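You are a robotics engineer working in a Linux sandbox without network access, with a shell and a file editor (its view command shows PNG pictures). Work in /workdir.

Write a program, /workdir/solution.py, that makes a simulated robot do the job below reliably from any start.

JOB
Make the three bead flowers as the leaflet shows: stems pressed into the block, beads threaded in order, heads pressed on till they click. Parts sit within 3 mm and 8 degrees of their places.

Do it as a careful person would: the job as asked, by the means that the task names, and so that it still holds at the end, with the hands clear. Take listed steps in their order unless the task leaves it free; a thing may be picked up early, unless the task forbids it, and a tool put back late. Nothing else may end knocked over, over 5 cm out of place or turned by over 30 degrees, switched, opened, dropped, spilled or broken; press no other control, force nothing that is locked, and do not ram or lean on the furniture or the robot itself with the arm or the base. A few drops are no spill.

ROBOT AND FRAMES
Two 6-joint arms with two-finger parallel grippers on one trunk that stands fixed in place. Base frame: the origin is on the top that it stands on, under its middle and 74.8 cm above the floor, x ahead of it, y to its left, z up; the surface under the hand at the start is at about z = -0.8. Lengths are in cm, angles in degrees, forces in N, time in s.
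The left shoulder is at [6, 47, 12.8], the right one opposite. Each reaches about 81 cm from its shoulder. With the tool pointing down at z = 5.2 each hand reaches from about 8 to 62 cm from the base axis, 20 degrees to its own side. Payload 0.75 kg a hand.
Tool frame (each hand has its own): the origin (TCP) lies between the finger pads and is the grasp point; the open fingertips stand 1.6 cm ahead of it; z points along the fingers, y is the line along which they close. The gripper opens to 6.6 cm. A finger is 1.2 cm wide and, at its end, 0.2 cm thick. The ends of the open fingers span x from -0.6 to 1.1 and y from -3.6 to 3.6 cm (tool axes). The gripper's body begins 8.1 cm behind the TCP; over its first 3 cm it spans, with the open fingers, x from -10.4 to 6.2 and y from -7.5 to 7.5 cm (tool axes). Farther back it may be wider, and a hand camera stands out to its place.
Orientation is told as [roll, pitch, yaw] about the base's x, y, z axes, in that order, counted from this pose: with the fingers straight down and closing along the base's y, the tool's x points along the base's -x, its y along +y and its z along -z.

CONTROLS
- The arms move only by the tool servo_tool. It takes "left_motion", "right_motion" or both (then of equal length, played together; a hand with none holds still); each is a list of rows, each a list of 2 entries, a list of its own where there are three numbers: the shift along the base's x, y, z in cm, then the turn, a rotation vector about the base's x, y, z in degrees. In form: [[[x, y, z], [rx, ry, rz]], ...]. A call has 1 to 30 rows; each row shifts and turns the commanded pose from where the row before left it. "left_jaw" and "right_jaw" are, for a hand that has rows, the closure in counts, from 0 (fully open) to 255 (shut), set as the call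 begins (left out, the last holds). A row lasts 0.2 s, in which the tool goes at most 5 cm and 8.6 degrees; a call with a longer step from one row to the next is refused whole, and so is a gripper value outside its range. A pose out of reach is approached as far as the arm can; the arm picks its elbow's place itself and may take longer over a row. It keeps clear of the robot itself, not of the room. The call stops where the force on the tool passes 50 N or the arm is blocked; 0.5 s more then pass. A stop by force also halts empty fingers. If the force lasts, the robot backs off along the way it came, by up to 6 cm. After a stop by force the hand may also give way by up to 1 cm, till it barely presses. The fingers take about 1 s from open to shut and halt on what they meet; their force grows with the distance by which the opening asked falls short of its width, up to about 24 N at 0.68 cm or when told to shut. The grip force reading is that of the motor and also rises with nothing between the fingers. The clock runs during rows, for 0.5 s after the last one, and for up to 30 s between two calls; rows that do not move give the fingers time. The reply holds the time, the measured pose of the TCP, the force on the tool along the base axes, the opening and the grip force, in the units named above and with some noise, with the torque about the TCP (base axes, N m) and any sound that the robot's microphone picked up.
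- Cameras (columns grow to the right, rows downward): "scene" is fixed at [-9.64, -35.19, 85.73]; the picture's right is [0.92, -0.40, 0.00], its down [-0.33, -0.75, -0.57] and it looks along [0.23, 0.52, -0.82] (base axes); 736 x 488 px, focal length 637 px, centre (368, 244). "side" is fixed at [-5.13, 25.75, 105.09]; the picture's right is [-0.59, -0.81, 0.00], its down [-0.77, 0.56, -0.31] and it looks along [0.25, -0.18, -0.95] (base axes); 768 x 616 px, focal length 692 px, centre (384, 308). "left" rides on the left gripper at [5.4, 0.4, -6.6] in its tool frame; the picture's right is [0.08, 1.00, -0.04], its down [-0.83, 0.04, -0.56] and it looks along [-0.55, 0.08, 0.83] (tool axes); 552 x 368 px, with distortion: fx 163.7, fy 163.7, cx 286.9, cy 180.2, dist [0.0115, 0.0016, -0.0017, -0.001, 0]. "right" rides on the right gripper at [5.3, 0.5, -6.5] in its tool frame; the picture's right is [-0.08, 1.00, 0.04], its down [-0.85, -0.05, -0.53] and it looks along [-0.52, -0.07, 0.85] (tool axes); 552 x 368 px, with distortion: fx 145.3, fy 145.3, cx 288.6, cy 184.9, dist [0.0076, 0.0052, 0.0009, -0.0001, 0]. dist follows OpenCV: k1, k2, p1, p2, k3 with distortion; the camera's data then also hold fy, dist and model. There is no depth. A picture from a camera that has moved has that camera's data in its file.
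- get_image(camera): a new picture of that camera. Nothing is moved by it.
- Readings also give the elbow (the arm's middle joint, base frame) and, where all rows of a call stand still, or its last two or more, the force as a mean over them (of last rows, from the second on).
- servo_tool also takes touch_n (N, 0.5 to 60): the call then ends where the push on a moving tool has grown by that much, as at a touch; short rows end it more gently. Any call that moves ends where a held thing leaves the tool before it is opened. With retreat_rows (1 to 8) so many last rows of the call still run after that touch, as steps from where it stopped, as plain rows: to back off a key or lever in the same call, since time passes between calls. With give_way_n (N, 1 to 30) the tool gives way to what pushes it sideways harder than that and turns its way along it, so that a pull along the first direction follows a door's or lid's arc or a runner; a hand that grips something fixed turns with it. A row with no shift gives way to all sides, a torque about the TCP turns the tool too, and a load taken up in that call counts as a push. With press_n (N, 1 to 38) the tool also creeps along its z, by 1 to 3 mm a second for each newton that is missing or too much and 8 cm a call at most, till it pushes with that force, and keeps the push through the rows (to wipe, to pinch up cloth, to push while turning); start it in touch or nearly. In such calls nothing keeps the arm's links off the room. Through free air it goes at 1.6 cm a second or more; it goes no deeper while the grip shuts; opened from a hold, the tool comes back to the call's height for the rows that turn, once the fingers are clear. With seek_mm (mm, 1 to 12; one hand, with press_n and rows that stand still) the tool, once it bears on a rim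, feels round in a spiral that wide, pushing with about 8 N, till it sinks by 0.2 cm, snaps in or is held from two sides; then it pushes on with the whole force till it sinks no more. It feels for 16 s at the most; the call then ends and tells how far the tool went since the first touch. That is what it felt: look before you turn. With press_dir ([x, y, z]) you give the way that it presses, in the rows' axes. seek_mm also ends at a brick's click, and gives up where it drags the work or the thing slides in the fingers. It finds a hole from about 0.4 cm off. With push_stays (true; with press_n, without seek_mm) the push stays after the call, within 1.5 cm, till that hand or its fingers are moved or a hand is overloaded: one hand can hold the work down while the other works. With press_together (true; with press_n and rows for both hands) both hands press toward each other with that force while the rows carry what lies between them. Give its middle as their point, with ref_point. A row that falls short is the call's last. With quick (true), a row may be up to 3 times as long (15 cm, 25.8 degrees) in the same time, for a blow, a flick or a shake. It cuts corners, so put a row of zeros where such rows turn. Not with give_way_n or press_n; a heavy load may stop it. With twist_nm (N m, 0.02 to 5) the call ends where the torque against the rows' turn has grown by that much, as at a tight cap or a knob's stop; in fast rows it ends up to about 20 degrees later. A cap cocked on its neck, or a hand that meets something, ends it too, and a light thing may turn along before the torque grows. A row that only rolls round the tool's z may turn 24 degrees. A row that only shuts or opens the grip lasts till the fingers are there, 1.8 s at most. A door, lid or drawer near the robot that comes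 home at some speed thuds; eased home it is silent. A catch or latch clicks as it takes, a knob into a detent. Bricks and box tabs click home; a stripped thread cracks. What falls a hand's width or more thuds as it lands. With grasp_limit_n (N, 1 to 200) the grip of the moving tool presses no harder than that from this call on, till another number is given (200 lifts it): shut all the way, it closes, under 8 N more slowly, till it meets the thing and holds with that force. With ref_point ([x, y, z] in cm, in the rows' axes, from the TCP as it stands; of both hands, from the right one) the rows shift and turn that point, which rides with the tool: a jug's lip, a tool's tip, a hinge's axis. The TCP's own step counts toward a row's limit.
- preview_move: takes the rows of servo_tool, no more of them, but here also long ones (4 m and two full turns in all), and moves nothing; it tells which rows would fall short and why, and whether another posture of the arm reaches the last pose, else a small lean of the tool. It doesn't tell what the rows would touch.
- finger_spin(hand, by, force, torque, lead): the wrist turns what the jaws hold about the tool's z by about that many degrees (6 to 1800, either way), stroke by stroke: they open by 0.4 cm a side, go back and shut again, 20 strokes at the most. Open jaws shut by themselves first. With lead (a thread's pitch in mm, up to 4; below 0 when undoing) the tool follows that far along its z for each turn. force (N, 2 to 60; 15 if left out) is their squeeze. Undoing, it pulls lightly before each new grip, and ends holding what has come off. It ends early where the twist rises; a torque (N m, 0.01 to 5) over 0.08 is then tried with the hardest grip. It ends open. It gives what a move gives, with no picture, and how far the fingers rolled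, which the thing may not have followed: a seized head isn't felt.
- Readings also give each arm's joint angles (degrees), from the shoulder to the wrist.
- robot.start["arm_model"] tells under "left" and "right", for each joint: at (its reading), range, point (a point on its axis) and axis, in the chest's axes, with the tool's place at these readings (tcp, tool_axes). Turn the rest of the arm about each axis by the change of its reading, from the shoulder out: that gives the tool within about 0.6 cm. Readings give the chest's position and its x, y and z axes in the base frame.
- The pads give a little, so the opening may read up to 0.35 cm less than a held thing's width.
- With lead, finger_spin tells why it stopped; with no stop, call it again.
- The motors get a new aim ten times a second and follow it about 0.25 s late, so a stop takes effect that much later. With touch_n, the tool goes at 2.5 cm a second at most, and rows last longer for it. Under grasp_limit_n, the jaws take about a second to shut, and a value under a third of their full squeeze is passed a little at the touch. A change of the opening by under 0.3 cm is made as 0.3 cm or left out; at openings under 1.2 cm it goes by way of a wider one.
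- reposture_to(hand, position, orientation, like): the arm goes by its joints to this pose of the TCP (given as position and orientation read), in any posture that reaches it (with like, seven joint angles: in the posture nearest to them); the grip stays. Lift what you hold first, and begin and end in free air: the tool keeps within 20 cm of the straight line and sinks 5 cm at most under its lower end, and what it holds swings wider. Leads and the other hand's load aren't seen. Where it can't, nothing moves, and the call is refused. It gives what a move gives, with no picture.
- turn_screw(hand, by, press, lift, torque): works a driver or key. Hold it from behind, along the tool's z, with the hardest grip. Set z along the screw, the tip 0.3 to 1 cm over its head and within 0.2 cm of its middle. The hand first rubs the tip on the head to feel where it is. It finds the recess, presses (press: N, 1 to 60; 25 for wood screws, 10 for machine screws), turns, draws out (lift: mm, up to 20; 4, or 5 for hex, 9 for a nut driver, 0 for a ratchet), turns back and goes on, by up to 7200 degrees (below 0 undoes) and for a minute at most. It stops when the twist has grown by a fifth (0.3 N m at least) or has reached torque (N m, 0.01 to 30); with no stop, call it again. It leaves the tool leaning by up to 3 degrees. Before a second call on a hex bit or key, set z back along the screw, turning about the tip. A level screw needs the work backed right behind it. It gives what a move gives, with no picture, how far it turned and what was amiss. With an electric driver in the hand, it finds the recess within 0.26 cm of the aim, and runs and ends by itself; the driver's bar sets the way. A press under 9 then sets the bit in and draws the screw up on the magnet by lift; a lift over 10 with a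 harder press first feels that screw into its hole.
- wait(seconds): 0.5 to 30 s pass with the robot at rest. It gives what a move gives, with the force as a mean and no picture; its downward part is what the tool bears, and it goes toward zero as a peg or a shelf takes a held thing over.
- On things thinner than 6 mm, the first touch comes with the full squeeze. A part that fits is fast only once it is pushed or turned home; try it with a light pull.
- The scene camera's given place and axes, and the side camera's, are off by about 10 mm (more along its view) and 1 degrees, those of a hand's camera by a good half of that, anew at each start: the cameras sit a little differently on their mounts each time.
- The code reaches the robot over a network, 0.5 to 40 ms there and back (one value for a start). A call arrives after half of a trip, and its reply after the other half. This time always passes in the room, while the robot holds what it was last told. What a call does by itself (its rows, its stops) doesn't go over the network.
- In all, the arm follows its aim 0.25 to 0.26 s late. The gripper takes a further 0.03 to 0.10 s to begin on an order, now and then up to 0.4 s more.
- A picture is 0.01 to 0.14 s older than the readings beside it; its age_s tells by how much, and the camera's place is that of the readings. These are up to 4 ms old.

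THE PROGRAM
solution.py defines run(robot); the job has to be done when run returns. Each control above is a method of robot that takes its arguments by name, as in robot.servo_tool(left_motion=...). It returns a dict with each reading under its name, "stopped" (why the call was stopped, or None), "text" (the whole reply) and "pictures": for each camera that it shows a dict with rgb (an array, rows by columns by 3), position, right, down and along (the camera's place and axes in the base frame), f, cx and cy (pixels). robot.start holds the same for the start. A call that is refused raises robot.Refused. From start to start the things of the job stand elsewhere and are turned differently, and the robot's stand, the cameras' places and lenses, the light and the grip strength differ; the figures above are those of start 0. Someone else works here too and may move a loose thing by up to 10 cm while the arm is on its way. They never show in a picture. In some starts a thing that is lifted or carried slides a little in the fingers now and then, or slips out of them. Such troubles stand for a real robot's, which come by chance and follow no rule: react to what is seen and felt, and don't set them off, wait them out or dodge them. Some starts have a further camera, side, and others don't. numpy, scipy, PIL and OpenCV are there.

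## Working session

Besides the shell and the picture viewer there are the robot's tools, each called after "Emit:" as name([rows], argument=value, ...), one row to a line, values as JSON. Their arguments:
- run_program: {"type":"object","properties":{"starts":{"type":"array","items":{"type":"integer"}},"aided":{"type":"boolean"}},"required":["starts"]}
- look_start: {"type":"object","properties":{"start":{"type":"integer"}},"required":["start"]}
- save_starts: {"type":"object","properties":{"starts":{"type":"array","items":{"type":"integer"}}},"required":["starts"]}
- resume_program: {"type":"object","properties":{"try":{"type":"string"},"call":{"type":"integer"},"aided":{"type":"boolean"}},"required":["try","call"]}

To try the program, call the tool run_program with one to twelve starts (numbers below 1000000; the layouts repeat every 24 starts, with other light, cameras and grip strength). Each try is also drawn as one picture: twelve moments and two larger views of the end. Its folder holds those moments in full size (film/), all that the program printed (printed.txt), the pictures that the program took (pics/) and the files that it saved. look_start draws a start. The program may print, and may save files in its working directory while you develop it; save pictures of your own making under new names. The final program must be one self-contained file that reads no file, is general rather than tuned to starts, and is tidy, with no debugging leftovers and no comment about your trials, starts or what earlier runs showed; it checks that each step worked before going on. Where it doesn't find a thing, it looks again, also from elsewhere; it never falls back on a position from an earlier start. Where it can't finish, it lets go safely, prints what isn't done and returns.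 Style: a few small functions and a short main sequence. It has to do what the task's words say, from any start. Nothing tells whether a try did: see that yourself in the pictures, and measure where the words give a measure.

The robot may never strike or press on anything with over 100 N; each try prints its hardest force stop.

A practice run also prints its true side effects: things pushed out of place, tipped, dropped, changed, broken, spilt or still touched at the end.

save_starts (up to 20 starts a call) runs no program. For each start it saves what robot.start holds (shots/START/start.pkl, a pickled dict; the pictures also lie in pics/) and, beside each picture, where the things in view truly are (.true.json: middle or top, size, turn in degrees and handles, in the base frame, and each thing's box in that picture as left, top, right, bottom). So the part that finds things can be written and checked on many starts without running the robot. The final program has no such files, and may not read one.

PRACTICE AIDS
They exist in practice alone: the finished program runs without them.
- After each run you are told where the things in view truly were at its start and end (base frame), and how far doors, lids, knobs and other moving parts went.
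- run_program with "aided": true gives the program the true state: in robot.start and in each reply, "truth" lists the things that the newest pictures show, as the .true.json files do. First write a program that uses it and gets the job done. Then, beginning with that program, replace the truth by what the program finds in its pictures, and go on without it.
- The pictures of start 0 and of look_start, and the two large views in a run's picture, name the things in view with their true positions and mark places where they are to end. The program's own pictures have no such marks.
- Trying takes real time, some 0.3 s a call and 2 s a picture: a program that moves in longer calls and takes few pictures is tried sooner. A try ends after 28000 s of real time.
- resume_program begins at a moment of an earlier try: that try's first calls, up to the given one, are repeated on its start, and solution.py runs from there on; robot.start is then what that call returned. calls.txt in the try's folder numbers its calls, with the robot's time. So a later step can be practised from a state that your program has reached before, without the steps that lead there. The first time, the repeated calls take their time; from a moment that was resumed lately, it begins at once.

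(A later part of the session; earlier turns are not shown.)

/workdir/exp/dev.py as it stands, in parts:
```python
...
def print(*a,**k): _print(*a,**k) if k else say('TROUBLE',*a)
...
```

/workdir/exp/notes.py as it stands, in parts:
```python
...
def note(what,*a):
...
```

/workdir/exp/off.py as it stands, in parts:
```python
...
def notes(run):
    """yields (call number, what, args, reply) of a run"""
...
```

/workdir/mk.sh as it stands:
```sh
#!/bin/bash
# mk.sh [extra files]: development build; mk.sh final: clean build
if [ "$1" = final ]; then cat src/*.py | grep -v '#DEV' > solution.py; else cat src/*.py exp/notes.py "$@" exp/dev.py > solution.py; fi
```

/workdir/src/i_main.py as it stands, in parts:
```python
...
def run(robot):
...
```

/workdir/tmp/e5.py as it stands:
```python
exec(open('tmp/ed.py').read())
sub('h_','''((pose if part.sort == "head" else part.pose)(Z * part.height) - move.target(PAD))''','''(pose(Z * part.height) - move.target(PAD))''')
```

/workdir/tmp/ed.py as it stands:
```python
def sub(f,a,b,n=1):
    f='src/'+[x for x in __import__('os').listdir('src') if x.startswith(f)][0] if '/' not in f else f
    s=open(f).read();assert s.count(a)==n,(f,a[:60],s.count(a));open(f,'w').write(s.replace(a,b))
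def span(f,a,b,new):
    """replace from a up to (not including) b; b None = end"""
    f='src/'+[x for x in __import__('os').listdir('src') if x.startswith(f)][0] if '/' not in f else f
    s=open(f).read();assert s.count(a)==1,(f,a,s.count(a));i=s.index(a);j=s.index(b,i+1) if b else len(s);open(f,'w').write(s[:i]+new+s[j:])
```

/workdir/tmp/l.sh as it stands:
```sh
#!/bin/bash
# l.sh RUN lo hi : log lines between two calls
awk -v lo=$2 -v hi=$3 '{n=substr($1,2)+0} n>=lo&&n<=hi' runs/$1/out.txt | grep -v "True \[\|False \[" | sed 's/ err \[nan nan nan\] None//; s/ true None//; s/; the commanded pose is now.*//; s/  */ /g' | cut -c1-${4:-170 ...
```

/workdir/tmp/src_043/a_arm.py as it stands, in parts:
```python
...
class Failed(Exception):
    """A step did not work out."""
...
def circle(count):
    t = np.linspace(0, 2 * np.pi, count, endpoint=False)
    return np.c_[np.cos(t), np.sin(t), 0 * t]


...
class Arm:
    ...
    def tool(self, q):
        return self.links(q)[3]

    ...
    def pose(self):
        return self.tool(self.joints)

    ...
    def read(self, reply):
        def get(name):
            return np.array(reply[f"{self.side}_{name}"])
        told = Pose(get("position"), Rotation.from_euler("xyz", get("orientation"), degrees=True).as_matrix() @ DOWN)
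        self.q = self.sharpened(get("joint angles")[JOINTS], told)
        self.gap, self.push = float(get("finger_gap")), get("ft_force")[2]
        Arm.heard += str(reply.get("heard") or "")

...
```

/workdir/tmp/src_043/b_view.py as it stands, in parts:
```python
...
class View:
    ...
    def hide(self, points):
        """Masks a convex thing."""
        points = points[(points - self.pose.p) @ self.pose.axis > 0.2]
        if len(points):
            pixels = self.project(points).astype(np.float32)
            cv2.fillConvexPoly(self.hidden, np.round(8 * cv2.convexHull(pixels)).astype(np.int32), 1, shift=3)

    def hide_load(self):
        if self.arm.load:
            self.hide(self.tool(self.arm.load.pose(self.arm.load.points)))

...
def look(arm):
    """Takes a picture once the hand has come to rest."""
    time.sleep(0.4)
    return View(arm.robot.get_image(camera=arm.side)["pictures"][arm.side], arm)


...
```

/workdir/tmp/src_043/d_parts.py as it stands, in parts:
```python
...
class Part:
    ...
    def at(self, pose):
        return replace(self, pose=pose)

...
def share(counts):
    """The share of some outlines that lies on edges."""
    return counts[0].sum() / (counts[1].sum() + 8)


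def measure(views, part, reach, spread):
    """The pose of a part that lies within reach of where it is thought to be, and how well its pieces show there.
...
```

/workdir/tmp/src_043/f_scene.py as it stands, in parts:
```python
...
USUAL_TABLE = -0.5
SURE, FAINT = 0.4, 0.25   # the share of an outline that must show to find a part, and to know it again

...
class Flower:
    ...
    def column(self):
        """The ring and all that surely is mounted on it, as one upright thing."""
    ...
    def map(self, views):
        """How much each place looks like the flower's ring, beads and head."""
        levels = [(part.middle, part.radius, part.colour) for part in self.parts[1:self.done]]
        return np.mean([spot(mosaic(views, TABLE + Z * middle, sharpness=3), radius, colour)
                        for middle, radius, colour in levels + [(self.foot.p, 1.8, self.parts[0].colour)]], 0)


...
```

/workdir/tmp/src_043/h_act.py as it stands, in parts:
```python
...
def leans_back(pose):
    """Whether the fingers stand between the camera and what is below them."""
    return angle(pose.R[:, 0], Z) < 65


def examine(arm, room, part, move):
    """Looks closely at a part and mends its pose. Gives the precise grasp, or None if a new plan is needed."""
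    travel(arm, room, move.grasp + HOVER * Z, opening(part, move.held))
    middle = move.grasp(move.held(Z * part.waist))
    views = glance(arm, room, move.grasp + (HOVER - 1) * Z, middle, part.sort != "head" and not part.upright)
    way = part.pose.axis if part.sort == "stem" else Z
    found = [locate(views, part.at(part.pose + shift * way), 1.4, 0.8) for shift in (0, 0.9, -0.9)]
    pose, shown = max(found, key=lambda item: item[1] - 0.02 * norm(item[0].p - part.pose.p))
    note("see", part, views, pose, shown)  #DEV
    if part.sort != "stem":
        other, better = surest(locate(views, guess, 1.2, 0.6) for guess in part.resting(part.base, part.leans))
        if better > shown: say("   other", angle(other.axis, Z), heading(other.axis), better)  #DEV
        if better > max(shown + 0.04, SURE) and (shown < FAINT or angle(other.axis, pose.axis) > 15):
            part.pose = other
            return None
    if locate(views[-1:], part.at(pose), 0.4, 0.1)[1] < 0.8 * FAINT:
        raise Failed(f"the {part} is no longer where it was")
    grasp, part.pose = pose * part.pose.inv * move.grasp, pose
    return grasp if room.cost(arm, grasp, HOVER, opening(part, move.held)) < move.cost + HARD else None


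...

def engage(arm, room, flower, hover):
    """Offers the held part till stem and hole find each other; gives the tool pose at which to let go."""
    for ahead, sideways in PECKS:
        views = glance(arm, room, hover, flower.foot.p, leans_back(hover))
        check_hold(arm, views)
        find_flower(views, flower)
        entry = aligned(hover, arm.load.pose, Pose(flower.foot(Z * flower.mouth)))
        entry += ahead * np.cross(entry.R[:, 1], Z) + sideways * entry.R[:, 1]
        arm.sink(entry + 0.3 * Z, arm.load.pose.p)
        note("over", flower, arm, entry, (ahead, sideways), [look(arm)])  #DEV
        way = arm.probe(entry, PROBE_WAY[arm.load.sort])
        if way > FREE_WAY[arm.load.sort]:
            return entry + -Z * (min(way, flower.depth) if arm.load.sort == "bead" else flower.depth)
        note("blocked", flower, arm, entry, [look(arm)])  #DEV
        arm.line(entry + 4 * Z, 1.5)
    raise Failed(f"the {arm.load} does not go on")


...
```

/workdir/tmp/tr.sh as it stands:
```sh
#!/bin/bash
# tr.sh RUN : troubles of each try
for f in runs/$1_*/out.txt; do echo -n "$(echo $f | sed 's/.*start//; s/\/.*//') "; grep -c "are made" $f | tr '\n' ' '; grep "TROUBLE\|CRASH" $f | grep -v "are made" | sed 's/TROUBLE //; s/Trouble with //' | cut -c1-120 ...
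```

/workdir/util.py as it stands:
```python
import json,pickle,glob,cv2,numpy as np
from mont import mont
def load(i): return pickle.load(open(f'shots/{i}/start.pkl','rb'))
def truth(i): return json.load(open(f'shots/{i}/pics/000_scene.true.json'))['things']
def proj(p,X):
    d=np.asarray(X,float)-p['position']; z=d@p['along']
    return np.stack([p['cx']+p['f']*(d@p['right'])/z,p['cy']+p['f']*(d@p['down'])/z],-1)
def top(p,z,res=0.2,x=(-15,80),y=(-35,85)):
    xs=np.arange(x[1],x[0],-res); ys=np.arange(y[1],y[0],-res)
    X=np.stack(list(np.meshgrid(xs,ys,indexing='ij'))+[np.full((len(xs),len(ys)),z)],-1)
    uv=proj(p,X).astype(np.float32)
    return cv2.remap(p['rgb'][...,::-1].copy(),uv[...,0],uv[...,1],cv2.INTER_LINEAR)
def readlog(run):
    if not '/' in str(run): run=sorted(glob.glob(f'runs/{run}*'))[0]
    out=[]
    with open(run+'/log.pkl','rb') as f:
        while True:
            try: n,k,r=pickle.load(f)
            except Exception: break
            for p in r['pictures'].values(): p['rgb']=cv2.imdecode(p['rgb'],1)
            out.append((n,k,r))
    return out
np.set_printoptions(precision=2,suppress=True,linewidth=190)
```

```bash
cd /workdir; sh tmp/tr.sh 043; grep -v "block 0\|bead \[\|head \[\|press " runs/043_start184/out.txt | grep "MOVE\|TROUBLE\|SCENE\|column\|!!" | sed 's/err \[nan.*//' | cut -c1-170 | head -50
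```

```text
180 1 [443 446s] the purple bead: the purple bead is no longer where it was
181 1 [763 715s] the blue head: the blue head is no longer where it was
182 1 [338 351s] the pink bead: the pink bead is no longer where it was
183 1 
184 0 [361 361s] the teal bead: the teal bead is no longer where it was
[410 417s] the teal bead: the teal bead is not in sight
[461 488s] the teal bead: the teal bead is not in sight
[514 558s] the teal bead: the teal bead is not in sight
[567 627s] the teal bead: the teal bead is not in sight
[618 697s] the teal bead: the teal bead is not in sight
185 1 
186 1 
187 1 
188 1 
189 1 [532 508s] the purple bead: the fingers have no good hold of the purple bead
190 1 
191 1 
[52 58s] SCENE scale 1.08 table -1.09 missing [] lying ['red head'] [0, 0, 0]
[52 58s] MOVE yellow stem left mount 1.53 [22.3  60.12  7.94] 0 -> [33.45 34.92  8.47] 0
[76 110s]    column [-0.   -0.02 -0.03] lean [-0.  -0.1] share 0.94 [1. 1.] err
[92 124s] MOVE yellow stem left shift 0.75 PRESS -> [33.45 34.94 11.74] 0
[99 129s]    column [ 0.01 -0.    0.  ] lean [-0.  0.] share 0.88 [0.9 0.8] 
[108 138s]    !! ['heard: snap']
[110 139s] MOVE orange stem left mount 1.51 [28.35 58.76 11.56] 0 -> [32.71 19.71 12.22] -1
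[131 160s]    column [-0.01  0.01  0.05] lean [-0. -0.] share 0.80 [0.8 1. ] err
[147 173s] MOVE orange stem left shift 0.75 PRESS -> [32.74 19.78 15.58] 0
[154 178s]    column [ 0.   -0.   -0.05] lean [-0.  0.] share 0.80 [0.8 0.8] 
[163 187s]    !! ['heard: snap']
[165 189s] MOVE green stem left mount 1.51 [34.56 57.22 12.86] 0 -> [33.08 27.28 13.46] -1
[186 208s]    column [-0.01 -0.01  0.08] lean [-0.  0.] share 0.96 [1. 1.] err
[202 222s] MOVE green stem left shift 0.75 PRESS -> [33.08 27.31 16.85] 0
[209 227s]    column [ 0.04  0.01 -0.1 ] lean [-0.  0.] share 0.91 [1.  0.8] 
[218 236s]    !! ['heard: snap']
[220 238s] MOVE green bead left mount 1.71 [29.61  4.93  1.19] 0 -> [33.34 34.77  9.09] 0
[242 259s]    column [0.02 0.01 0.01] lean [-0.1  0. ] share 0.94 [1.  0.9 0.9] 
[264 277s] MOVE orange bead left mount 1.86 [42.22 23.39  0.9 ] 0 -> [33.37 34.8   9.21] 0
[287 298s]    column [ 0.    0.01 -0.02] lean [-0. -0.] share 0.92 [1.  0.  0.9 0.9] 
[309 315s] MOVE pink bead left mount 1.72 [42.5  37.5   1.22] 0 -> [33.35 34.79  9.5 ] 0
[330 336s]    column [-0.05  0.    0.17] lean [-0.1 -0.1] share 0.80 [0.8 0.  0.  0.8 0.9] 
[342 346s]    !! ['heard: thud']
[343 346s]    !! ['heard: thud']
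[352 354s] MOVE teal bead left mount 2.18 [24.3  17.73  1.51] 0 -> [32.71 19.73  9.41] 0
[361 361s] TROUBLE Trouble with the teal bead: the teal bead is no longer where it was
[410 417s] SCENE scale 1.08 table -1.09 missing ['teal bead'] lying ['red head', 'green bead'] [4, 1, 1]
[410 417s] TROUBLE Trouble with the teal bead: the teal bead is not in sight
[461 488s] SCENE scale 1.08 table -1.09 missing ['teal bead'] lying ['red head', 'green bead'] [4, 1, 1]
[461 488s] TROUBLE Trouble with the teal bead: the teal bead is not in sight
[514 558s] SCENE scale 1.08 table -1.09 missing ['teal bead'] lying ['red head', 'green bead'] [4, 1, 1]
[514 558s] TROUBLE Trouble with the teal bead: the teal bead is not in sight
[567 627s] SCENE scale 1.08 table -1.09 missing ['teal bead'] lying ['red head', 'green bead'] [4, 1, 1]
[567 627s] TROUBLE Trouble with the teal bead: the teal bead is not in sight
[618 697s] SCENE scale 1.08 table -1.09 missing ['teal bead'] lying ['red head', 'green bead'] [4, 1, 1]
[618 697s] TROUBLE Trouble with the teal bead: the teal bead is not in sight
[671 767s] SCENE scale 1.08 table -1.09 missing ['teal bead'] lying ['red head', 'green bead'] [4, 1, 1]
[671 767s] TROUBLE Trouble with the teal bead: the teal bead is not in sight
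[671 767s] TROUBLE Stopped: the teal bead could not be handled. Not mounted: teal bead, pink bead, purple bead, green bead, purple bead, green bead, yellow bead, orange b
```

```bash
cd /workdir && export OMP_NUM_THREADS=1; sh tmp/l.sh 043_start184 309 352 | cut -c1-200; cat tmp/r.py; python tmp/r.py 043_start184 335 346; python tmp/r.py 041_start174 386 402
```

```text
[309 315s] sits 3 moved [-0.04 -0.02 0.12] lean 0.05 cert 0.80
[309 315s] MOVE pink bead left mount 1.72 [42.5 37.5 1.22] 0 -> [33.35 34.79 9.5 ] 0
[316 322s] see 3 moved [ 0.01 -0.02 -0.06] lean 0.12 cert 0.68
[322 328s] grip miss [ 0.01 -0.02 -0.05] gap 2.50 2.59 push 2.20
[330 336s] hold 3 mid [ 0.01 -0.02 0.14] turn [13.6 -0.7 0.1] cert 0.71 ALT [0.58 0.41 0.25 0.53 0.59 0.54 0.71]
[330 336s] column [-0.05 0. 0.17] lean [-0.1 -0.1] share 0.80 [0.8 0. 0. 0.8 0.9]
[336 341s] OVER (0, 0) col [-0.02 -0.01] miss [0.05 0.04 0.27]
[342 346s] !! ['heard: thud']
[343 346s] !! ['heard: thud']
[343 346s] probe -0.16/1 -0.36/0 -0.72/1 -1.01/1 -1.32/2 -1.61/2 -1.90/2
[344 347s] in [-0.17 -0.11 -0.02] push 2.20 gap 2.29
[352 354s] sits 3 moved [-0.28 -0.12 -0.06] lean 0.17 cert 0.90
[352 354s] MOVE teal bead left mount 2.18 [24.3 17.73 1.51] 0 -> [32.71 19.73 9.41] 0
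"""r.py RUN lo hi: raw readings"""
exec(open('exp/off.py').read())
for n,w,get,L in notes(sys.argv[1]):
    if w=='scene': A={a.side:a for a in get()[0].arms};break
for k in range(int(sys.argv[2]),int(sys.argv[3])+1):
    nm,kw,r=L[k]
    if nm=='servo_tool':
        s='left' if 'left_motion' in kw else 'right';a=A[s];a.read(r);print(k,r['time'],s[0],len(kw[s+'_motion']),a.pose.p.round(2),r[s+'_ft_force'],a.gap,r[s+'_grasp_force'],r.get('heard') or '',(r['stopped'] or '')[:20])
335 340.8 l 1 [33.1  34.54 12.49] [0.7, 0.0, 1.5] 2.29 25.8  
337 341.9 l 1 [33.08 34.54 12.06] [0.7, 0.1, 2.7] 2.29 25.9  
338 342.6 l 1 [33.06 34.57 11.86] [0.9, -0.1, 1.8] 2.29 26.7  
339 343.4 l 1 [33.07 34.56 11.5 ] [0.5, -0.1, 2.1] 2.29 26.1  
340 344.1 l 1 [33.07 34.55 11.21] [1.3, -0.3, 2.8] 2.29 25.7  
341 344.8 l 1 [32.99 34.5  10.9 ] [-0.5, 0.1, 3.5] 2.31 26.0  
342 345.5 l 1 [33.   34.47 10.61] [0.3, 1.0, 3.0] 2.29 26.2 thud 
343 346.2 l 1 [33.   34.47 10.32] [-1.2, 0.4, 3.1] 2.29 26.3 thud 
344 346.9 l 1 [32.94 34.49  9.7 ] [0.0, 0.4, 2.2] 2.29 25.4  
345 348.5 l 3 [33.04 34.59  9.57] [-0.5, 0.7, 1.3] 4.39 0.1  
346 349.8 l 4 [33.31 35.06 15.69] [-3.8, 0.3, -2.2] 4.39 0.1  
387 406.3 l 2 [22.6  18.66 18.44] [-0.9, -0.3, 2.7] 1.85 25.9  
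388 407.1 l 1 [22.43 18.53 17.99] [-0.1, -1.8, 2.1] 1.85 26.3  
389 407.8 l 1 [22.41 18.55 17.64] [-0.3, -0.5, 2.3] 1.85 26.1  
390 408.6 l 1 [22.32 18.47 17.3 ] [0.0, -0.8, 2.3] 1.85 26.0  
391 409.3 l 1 [22.33 18.52 16.82] [-0.6, -0.3, 1.9] 1.85 26.2  
393 410.5 l 1 [22.35 18.49 16.4 ] [0.3, -0.8, 1.7] 1.85 26.1  
394 411.2 l 1 [22.36 18.51 16.16] [0.7, -1.7, 2.6] 1.85 26.2  
395 412.0 l 1 [22.4  18.48 15.83] [-0.8, 0.2, 2.9] 1.85 26.3  
396 412.7 l 1 [22.36 18.52 15.55] [-0.9, -1.5, 2.0] 1.85 25.8  
397 413.5 l 1 [22.41 18.52 15.26] [-0.5, -1.6, 1.6] 1.85 26.0  
398 414.2 l 1 [22.37 18.53 14.9 ] [-0.7, -1.0, 1.6] 1.85 26.0  
399 414.9 l 1 [22.5  18.63 14.66] [0.3, 0.2, 2.4] 1.85 26.1  
400 416.9 l 7 [22.49 18.63 10.11] [0.8, -0.2, 1.4] 1.85 25.7  
401 418.4 l 3 [22.52 18.65 10.09] [0.6, 0.3, 1.9] 3.84 0.1  
402 420.2 l 6 [22.26 18.52 20.24] [1.6, 0.0, -1.8] 3.84 0.0  
```

```bash
cd /workdir && for r in 029 030 031 034 035 038 041 043; do grep -H "TROUBLE" runs/${r}_*/out.txt | grep "block is no\|not on its\|missed the\|does not go\|in the hand's way\|left the\|slip\|click" | sed 's/runs.//; s/.out.txt:/ /; s/TROUBLE Trouble with //' | awk '!s[$1]++' | cut -c1-150; done
```

```text
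029_start84 [512 572s] the teal bead: the teal bead is not on its flower
029_start85 [794 753s] the white bead: the white bead is not on its flower
029_start87 [216 225s] the green stem: the green stem is not on its flower
030_start108 [355 328s] the green stem: the green stem does not go on
030_start90 [318 287s] the green stem: the green stem does not go on
030_start95 [862 822s] the blue head: the block is no longer where it was
031_start101 [902 871s] the red head: stopped in row 6 (left hand): the held thing left the tool; the commanded pose is now the measured one
031_start102 [312 314s] the orange bead: the block is no longer where it was
031_start103 [182 195s] the orange stem: the orange stem is not on its flower
031_start104 [361 354s] the teal bead: the block is no longer where it was
031_start107 [598 570s] the green bead: the block is no longer where it was
031_start119 [260 290s] the green bead: the block is no longer where it was
034_start126 [825 838s] the blue head: stopped in row 6 (left hand): the held thing left the tool; the commanded pose is now the measured one
034_start137 [817 799s] the blue head: something is in the hand's way
035_start143 [961 938s] the red head: the red head is not on its flower
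038_start156 [238 247s] the green stem: the green stem did not click
038_start160 [157 177s] the orange stem: the block is no longer where it was
041_start174 [609 635s] the purple bead: the block is no longer where it was
```

```bash
cd /workdir && export OMP_NUM_THREADS=1 OPENBLAS_NUM_THREADS=1 && cat > tmp/h5.py <<'EOF'
"""does the flower show in the single picture taken just over it?"""
exec(open('exp/off.py').read())
from multiprocessing import Pool
def one(run):
    o=[];rng=np.random.default_rng(0)
    for n,w,get,L in notes(run):
        if w=='over':
            f,arm,e,off,V=get();p=arm.load;V[0].hide(V[0].tool(p.pose(p.points)));c=f.column().at(f.foot)
            def sc(c):
                k=measure(V,c,.4,[.3,.3,.1,.1,.1])[1];s=np.sort(k[0]/(k[1]+8));return round(s[-2:].mean(),2),round(s[-1],2),int(k[1].sum())
            o.append((*sc(c),*sc(c.at(c.pose+circle(24)[rng.integers(24)]*rng.uniform(3,9)))[:2],str(p),run[5:8]+run[-4:],n,leans_back(e)))
    return o
with Pool(2) as P: o=sum(P.map(one,sorted(sum([glob.glob('runs/'+a+'*') for a in sys.argv[1:]],[])),1),[])
print(len(o))
[print(*r) for r in sorted(o)[:14]];print();[print(*r) for r in sorted(o,key=lambda r:r[1])[:8]]
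print(np.percentile([r[3] for r in o],[50,90,97,99]),np.percentile([r[4] for r in o],[50,90,97,99]))
EOF
python tmp/h5.py 031 033 034 035 036 037 038 041 043
```

```text
1596
0.0 0.0 0 0.0 0.0 green stem 036t154 2107 True
0.0 0.0 0 0.0 0.0 orange bead 038t167 775 True
0.0 0.0 0 0.0 0.0 yellow stem 036t143 252 True
0.0 0.0 0 0.01 0.01 white head 034t127 902 False
0.0 0.0 0 0.01 0.02 blue head 031t103 1139 True
0.0 0.0 0 0.01 0.02 blue head 038t161 782 True
0.0 0.0 0 0.01 0.02 blue head 043t185 826 True
0.0 0.0 0 0.01 0.02 orange bead 035t143 298 True
0.0 0.0 0 0.02 0.02 blue head 034t127 866 True
0.0 0.0 0 0.02 0.02 blue head 037t151 632 True
0.0 0.0 0 0.02 0.02 green bead 034t134 598 False
0.0 0.0 0 0.02 0.04 blue head 034t137 898 False
0.0 0.0 0 0.04 0.07 orange bead 043t191 722 True
0.0 0.0 0 0.04 0.08 pink bead 043t187 475 True

0.0 0.0 0 0.01 0.02 blue head 031t103 1139 True
0.0 0.0 0 0.11 0.18 purple bead 031rt96 599 False
0.0 0.0 5 0.04 0.08 purple bead 031rt96 618 False
0.0 0.0 0 0.02 0.02 blue head 034t127 866 True
0.0 0.0 0 0.01 0.01 white head 034t127 902 False
0.0 0.0 0 0.02 0.02 green bead 034t134 598 False
0.0 0.0 0 0.02 0.04 blue head 034t137 898 False
0.0 0.0 0 0.06 0.06 pink bead 035t139 429 True
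[0.02 0.14 0.2  0.24] [0.04 0.22 0.32 0.36]
```

```bash
cd /workdir && export OMP_NUM_THREADS=1 OPENBLAS_NUM_THREADS=1 && sed -i '/^\[print/d; s/^print(len(o))/pickle.dump(o,open("tmp\/h5.pkl","wb"))/; s/return round(s\[-2:\].mean(),2),round(s\[-1\],2)/return round(share(k),2),round(s[-1],2)/' tmp/h5.py && python tmp/h5.py 031 033 034 035 036 037 038 041 043 && python - <<'EOF'
import pickle,numpy as np
o=pickle.load(open('tmp/h5.pkl','rb'))
for m in (10,20,30,45): print(m,np.mean([r[2]>=m for r in o]),[(float(r[0]),float(r[1]),r[2],*r[5:8]) for r in sorted(r for r in o if r[2]>=m)[:7]])
EOF
```

```text
[0.02 0.12 0.18 0.27] [0.04 0.22 0.32 0.36]
10 0.9711779448621554 [(0.05, 0.06, 12, 'green stem', '036t154', 1172), (0.1, 0.07, 12, 'green stem', '036t154', 1890), (0.1, 0.12, 12, 'green stem', '036t154', 754), (0.11, 0.13, 10, 'green stem', '036t154', 1548), (0.11, 0.13, 11, 'green stem', '036t154', 853), (0.11, 0.14, 10, 'green stem', '036t154', 777), (0.11, 0.14, 11, 'green stem', '036t154', 1373)]
20 0.9479949874686717 [(0.32, 0.31, 23, 'teal bead', '041t170', 375), (0.34, 0.43, 26, 'pink bead', '035t140', 485), (0.4, 0.4, 23, 'green bead', '043t182', 272), (0.4, 0.6, 26, 'green bead', '038t158', 682), (0.42, 0.6, 36, 'green bead', '038t158', 593), (0.43, 0.58, 30, 'orange bead', '031t101', 730), (0.44, 0.57, 31, 'orange bead', '041t173', 694)]
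30 0.9417293233082706 [(0.42, 0.6, 36, 'green bead', '038t158', 593), (0.43, 0.58, 30, 'orange bead', '031t101', 730), (0.44, 0.57, 31, 'orange bead', '041t173', 694), (0.48, 0.73, 75, 'white head', '041t176', 847), (0.49, 0.69, 65, 'yellow bead', '031t101', 688), (0.49, 0.76, 78, 'white head', '033t122', 1379), (0.5, 0.54, 32, 'white head', '037t143', 1458)]
45 0.9342105263157895 [(0.48, 0.73, 75, 'white head', '041t176', 847), (0.49, 0.69, 65, 'yellow bead', '031t101', 688), (0.49, 0.76, 78, 'white head', '033t122', 1379), (0.5, 0.64, 56, 'yellow bead', '035t149', 673), (0.5, 0.8, 62, 'white head', '031t104', 860), (0.51, 0.66, 127, 'white head', '031rt96', 979), (0.52, 0.66, 53, 'yellow bead', '035t139', 669)]
```

```bash
cd /workdir && python - <<'EOF'
exec(open('tmp/ed.py').read())
sub('f_','''SURE, FAINT = 0.4, 0.25   # the share of an outline that must show to find a part, and to know it again''',
'''SURE, FAINT, GONE = 0.4, 0.25, 0.2   # shares of an outline that show when a thing is found, known again, or missed''')
sub('h_','< 0.8 * FAINT:','< GONE:')
sub('h_','''def engage(arm''','''def check_flower(arm, flower):
    """Makes sure that as much of a flower as the hand can see is still in its place."""
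    view = look(arm)
    view.hide_load()
    counts = measure([view], flower.column().at(flower.foot), 0.4, [0.3, 0.3, 0.1, 0.1, 0.1])[1]
    DEV["view"] = view  #DEV
    if counts[1].sum() > 20 and share(counts) < GONE:
        raise Failed("the block is no longer under the hand")


def engage(arm''')
sub('h_','''        note("over", flower, arm, entry, (ahead, sideways), [look(arm)])  #DEV
''','''        check_flower(arm, flower)
        note("over", flower, arm, entry, (ahead, sideways), [DEV["view"]])  #DEV
''')
EOF
for r in 029 030 031 033 034 035 036 037 038 041 043; do grep -H "TROUBLE" runs/${r}_*/out.txt | grep "stem is no longer\|hold of the .* stem" | sed 's/runs.//; s/.out.txt:/ /; s/TROUBLE Trouble with //' | awk '!s[$1]++' | cut -c1-150; done; echo; grep -h TROUBLE runs/0{29,30,31,34,35,38,41,43}_*/out.txt | sed 's/.*: //' | sed -E 's/(green|pink|purple|teal|orange|yellow|white|blue|red) //' | cut -c1-60| sort | uniq -c | sort -rn | head -20
```

```text
029_start87 [269 306s] the green stem: the green stem is no longer where it was
036_start136 [370 465s] the orange stem: the fingers have no good hold of the orange stem
036_start153 [738 885s] the green stem: the fingers have no good hold of the green stem
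036_start154 [257 308s] the green stem: the fingers have no good hold of the green stem
037_start143 [937 1118s] the yellow stem: the fingers have no good hold of the yellow stem
037_start151 [136 189s] the yellow stem: the yellow stem is no longer where it was

     28 the block is no longer where it was
     20 the bead is not in sight
     14 the stem is not in sight
     14 the fingers have no good hold of the bead
     13 the bead is no longer where it was
     10 the robot is in its own way
     10 the head is not in sight
      8 no way to get at the head
      5 the stem is not on its flower
      5 the held thing left the tool; the commanded pose is now the 
      4 the block was not found
      3 the stem does not go on
      3 the head is no longer where it was
      3 out of the left arm's reach
      2 the head is not on its flower
      2 the force on the tool passed its limit at 67 N (the readings
      2 the bead is not on its flower
      2 no free way for the left arm
      2 head.
      2 head, red head, white head.
```

```bash
cd /workdir && sh tmp/l.sh 037_start151 50 200 | grep "MOVE\|TROUBLE\|SCENE\|DROP\|see" | cut -c1-160; for s in 031_start104 031_start119 030_start95; do echo $s; grep -v "block 0\|bead \[\|head \[\|press " runs/$s/out.txt | grep -m1 -B12 "block is no" | grep "MOVE\|column\|sits\|!!\|TROUBLE" | sed 's/err \[nan.*//' | cut -c1-140; done
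```

```text
[52 61s] SCENE scale 0.95 table -0.72 missing [] lying ['red head'] [0, 0, 0]
[52 61s] MOVE yellow stem left mount 1.50 [43.55 34.37 7.45] 0 -> [27.07 5.74 7.77] 0
[60 84s] see 3 moved [ 0.12 -0.09 -0.18] lean 0.60 cert 0.75
[68 93s] DROP yellow stem [38.81 19.67 13.65]
[70 96s] TROUBLE Trouble with the yellow stem: slipped
[122 161s] SCENE scale 0.95 table -0.72 missing [] lying ['yellow stem', 'red head'] [0, 0, 0]
[122 161s] MOVE yellow stem left shift 15.52 [33.92 13.03 0.47] -20 -> [13.37 13.5 6.64] 68
[136 189s] see 6 moved [-0.22 -0.68 0.03] lean 88.42 cert 0.03
[136 189s] TROUBLE Trouble with the yellow stem: the yellow stem is no longer where it was
[188 257s] SCENE scale 0.95 table -0.72 missing [] lying ['yellow stem', 'red head'] [0, 0, 0]
[188 257s] MOVE yellow stem left shift 23.77 [27.2 13.14 0.54] -10 -> [35.17 42.51 6.47] 79
031_start104
[319 319s]    column [0.08 0.03 0.08] lean [-0.2  0.5] share 0.91 [1.  0.  0.  1.  0.7] 
[340 335s]    sits 3 moved [-0.07 -0.03 -0.04] lean 0.52 cert 0.87 
[340 335s] MOVE teal bead left mount 1.80 [43.23 11.38  1.81] 0 -> [18.91 22.27  9.92] 0
[361 354s]    column [0.04 0.34 0.01] lean [ 0.1 -0.1] share 0.18 [0.2 0.2 0.2] 
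[361 354s] TROUBLE Trouble with the teal bead: the block is no longer where it was
031_start119
[202 225s]    sits 3 moved [-0.07  0.01  0.08] lean 0.69 cert 0.80 
[210 233s]    !! ['heard: snap']
[212 235s] MOVE green bead right shift 3.79 [ 46.34 -14.42   1.98] 10 -> [23.03  0.09  1.97] 10
[236 263s] MOVE green bead left mount 1.71 [23.14 -0.17  1.94] 0 -> [38.99 22.35  9.45] 0
[260 290s]    column [-0.08 -0.54 -0.  ] lean [0.1 0.1] share 0.13 [0.1 0.1 0.2] 
[260 290s] TROUBLE Trouble with the green bead: the block is no longer where it was
030_start95
[817 780s]    sits 3 moved [-0.1   0.03 -0.06] lean 0.12 cert 0.90 
[817 780s] MOVE blue head left mount 5.40 [42.21 -5.56  2.72] 20 -> [38.7  22.66 11.65] 20
[839 802s]    column [ 0.05  0.04 -0.17] lean [-0.3 -0. ] share 0.72 [0.9 0.  0.6 0.7 0.7] 
[855 817s] MOVE blue head left shift 0.75 PRESS -> [39.05 22.49 13.53] 0
[862 822s]    column [-0.1   0.04 -0.01] lean [-0.  -0.3] share 0.17 [0.5 0.  0.1 0.  0.2] 
[862 822s] TROUBLE Trouble with the blue head: the block is no longer where it was
```

```bash
cd /workdir && ./mk.sh && python -c "import ast;ast.parse(open('solution.py').read())" && cp -r src tmp/src_044
```

```text
(no output)
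```

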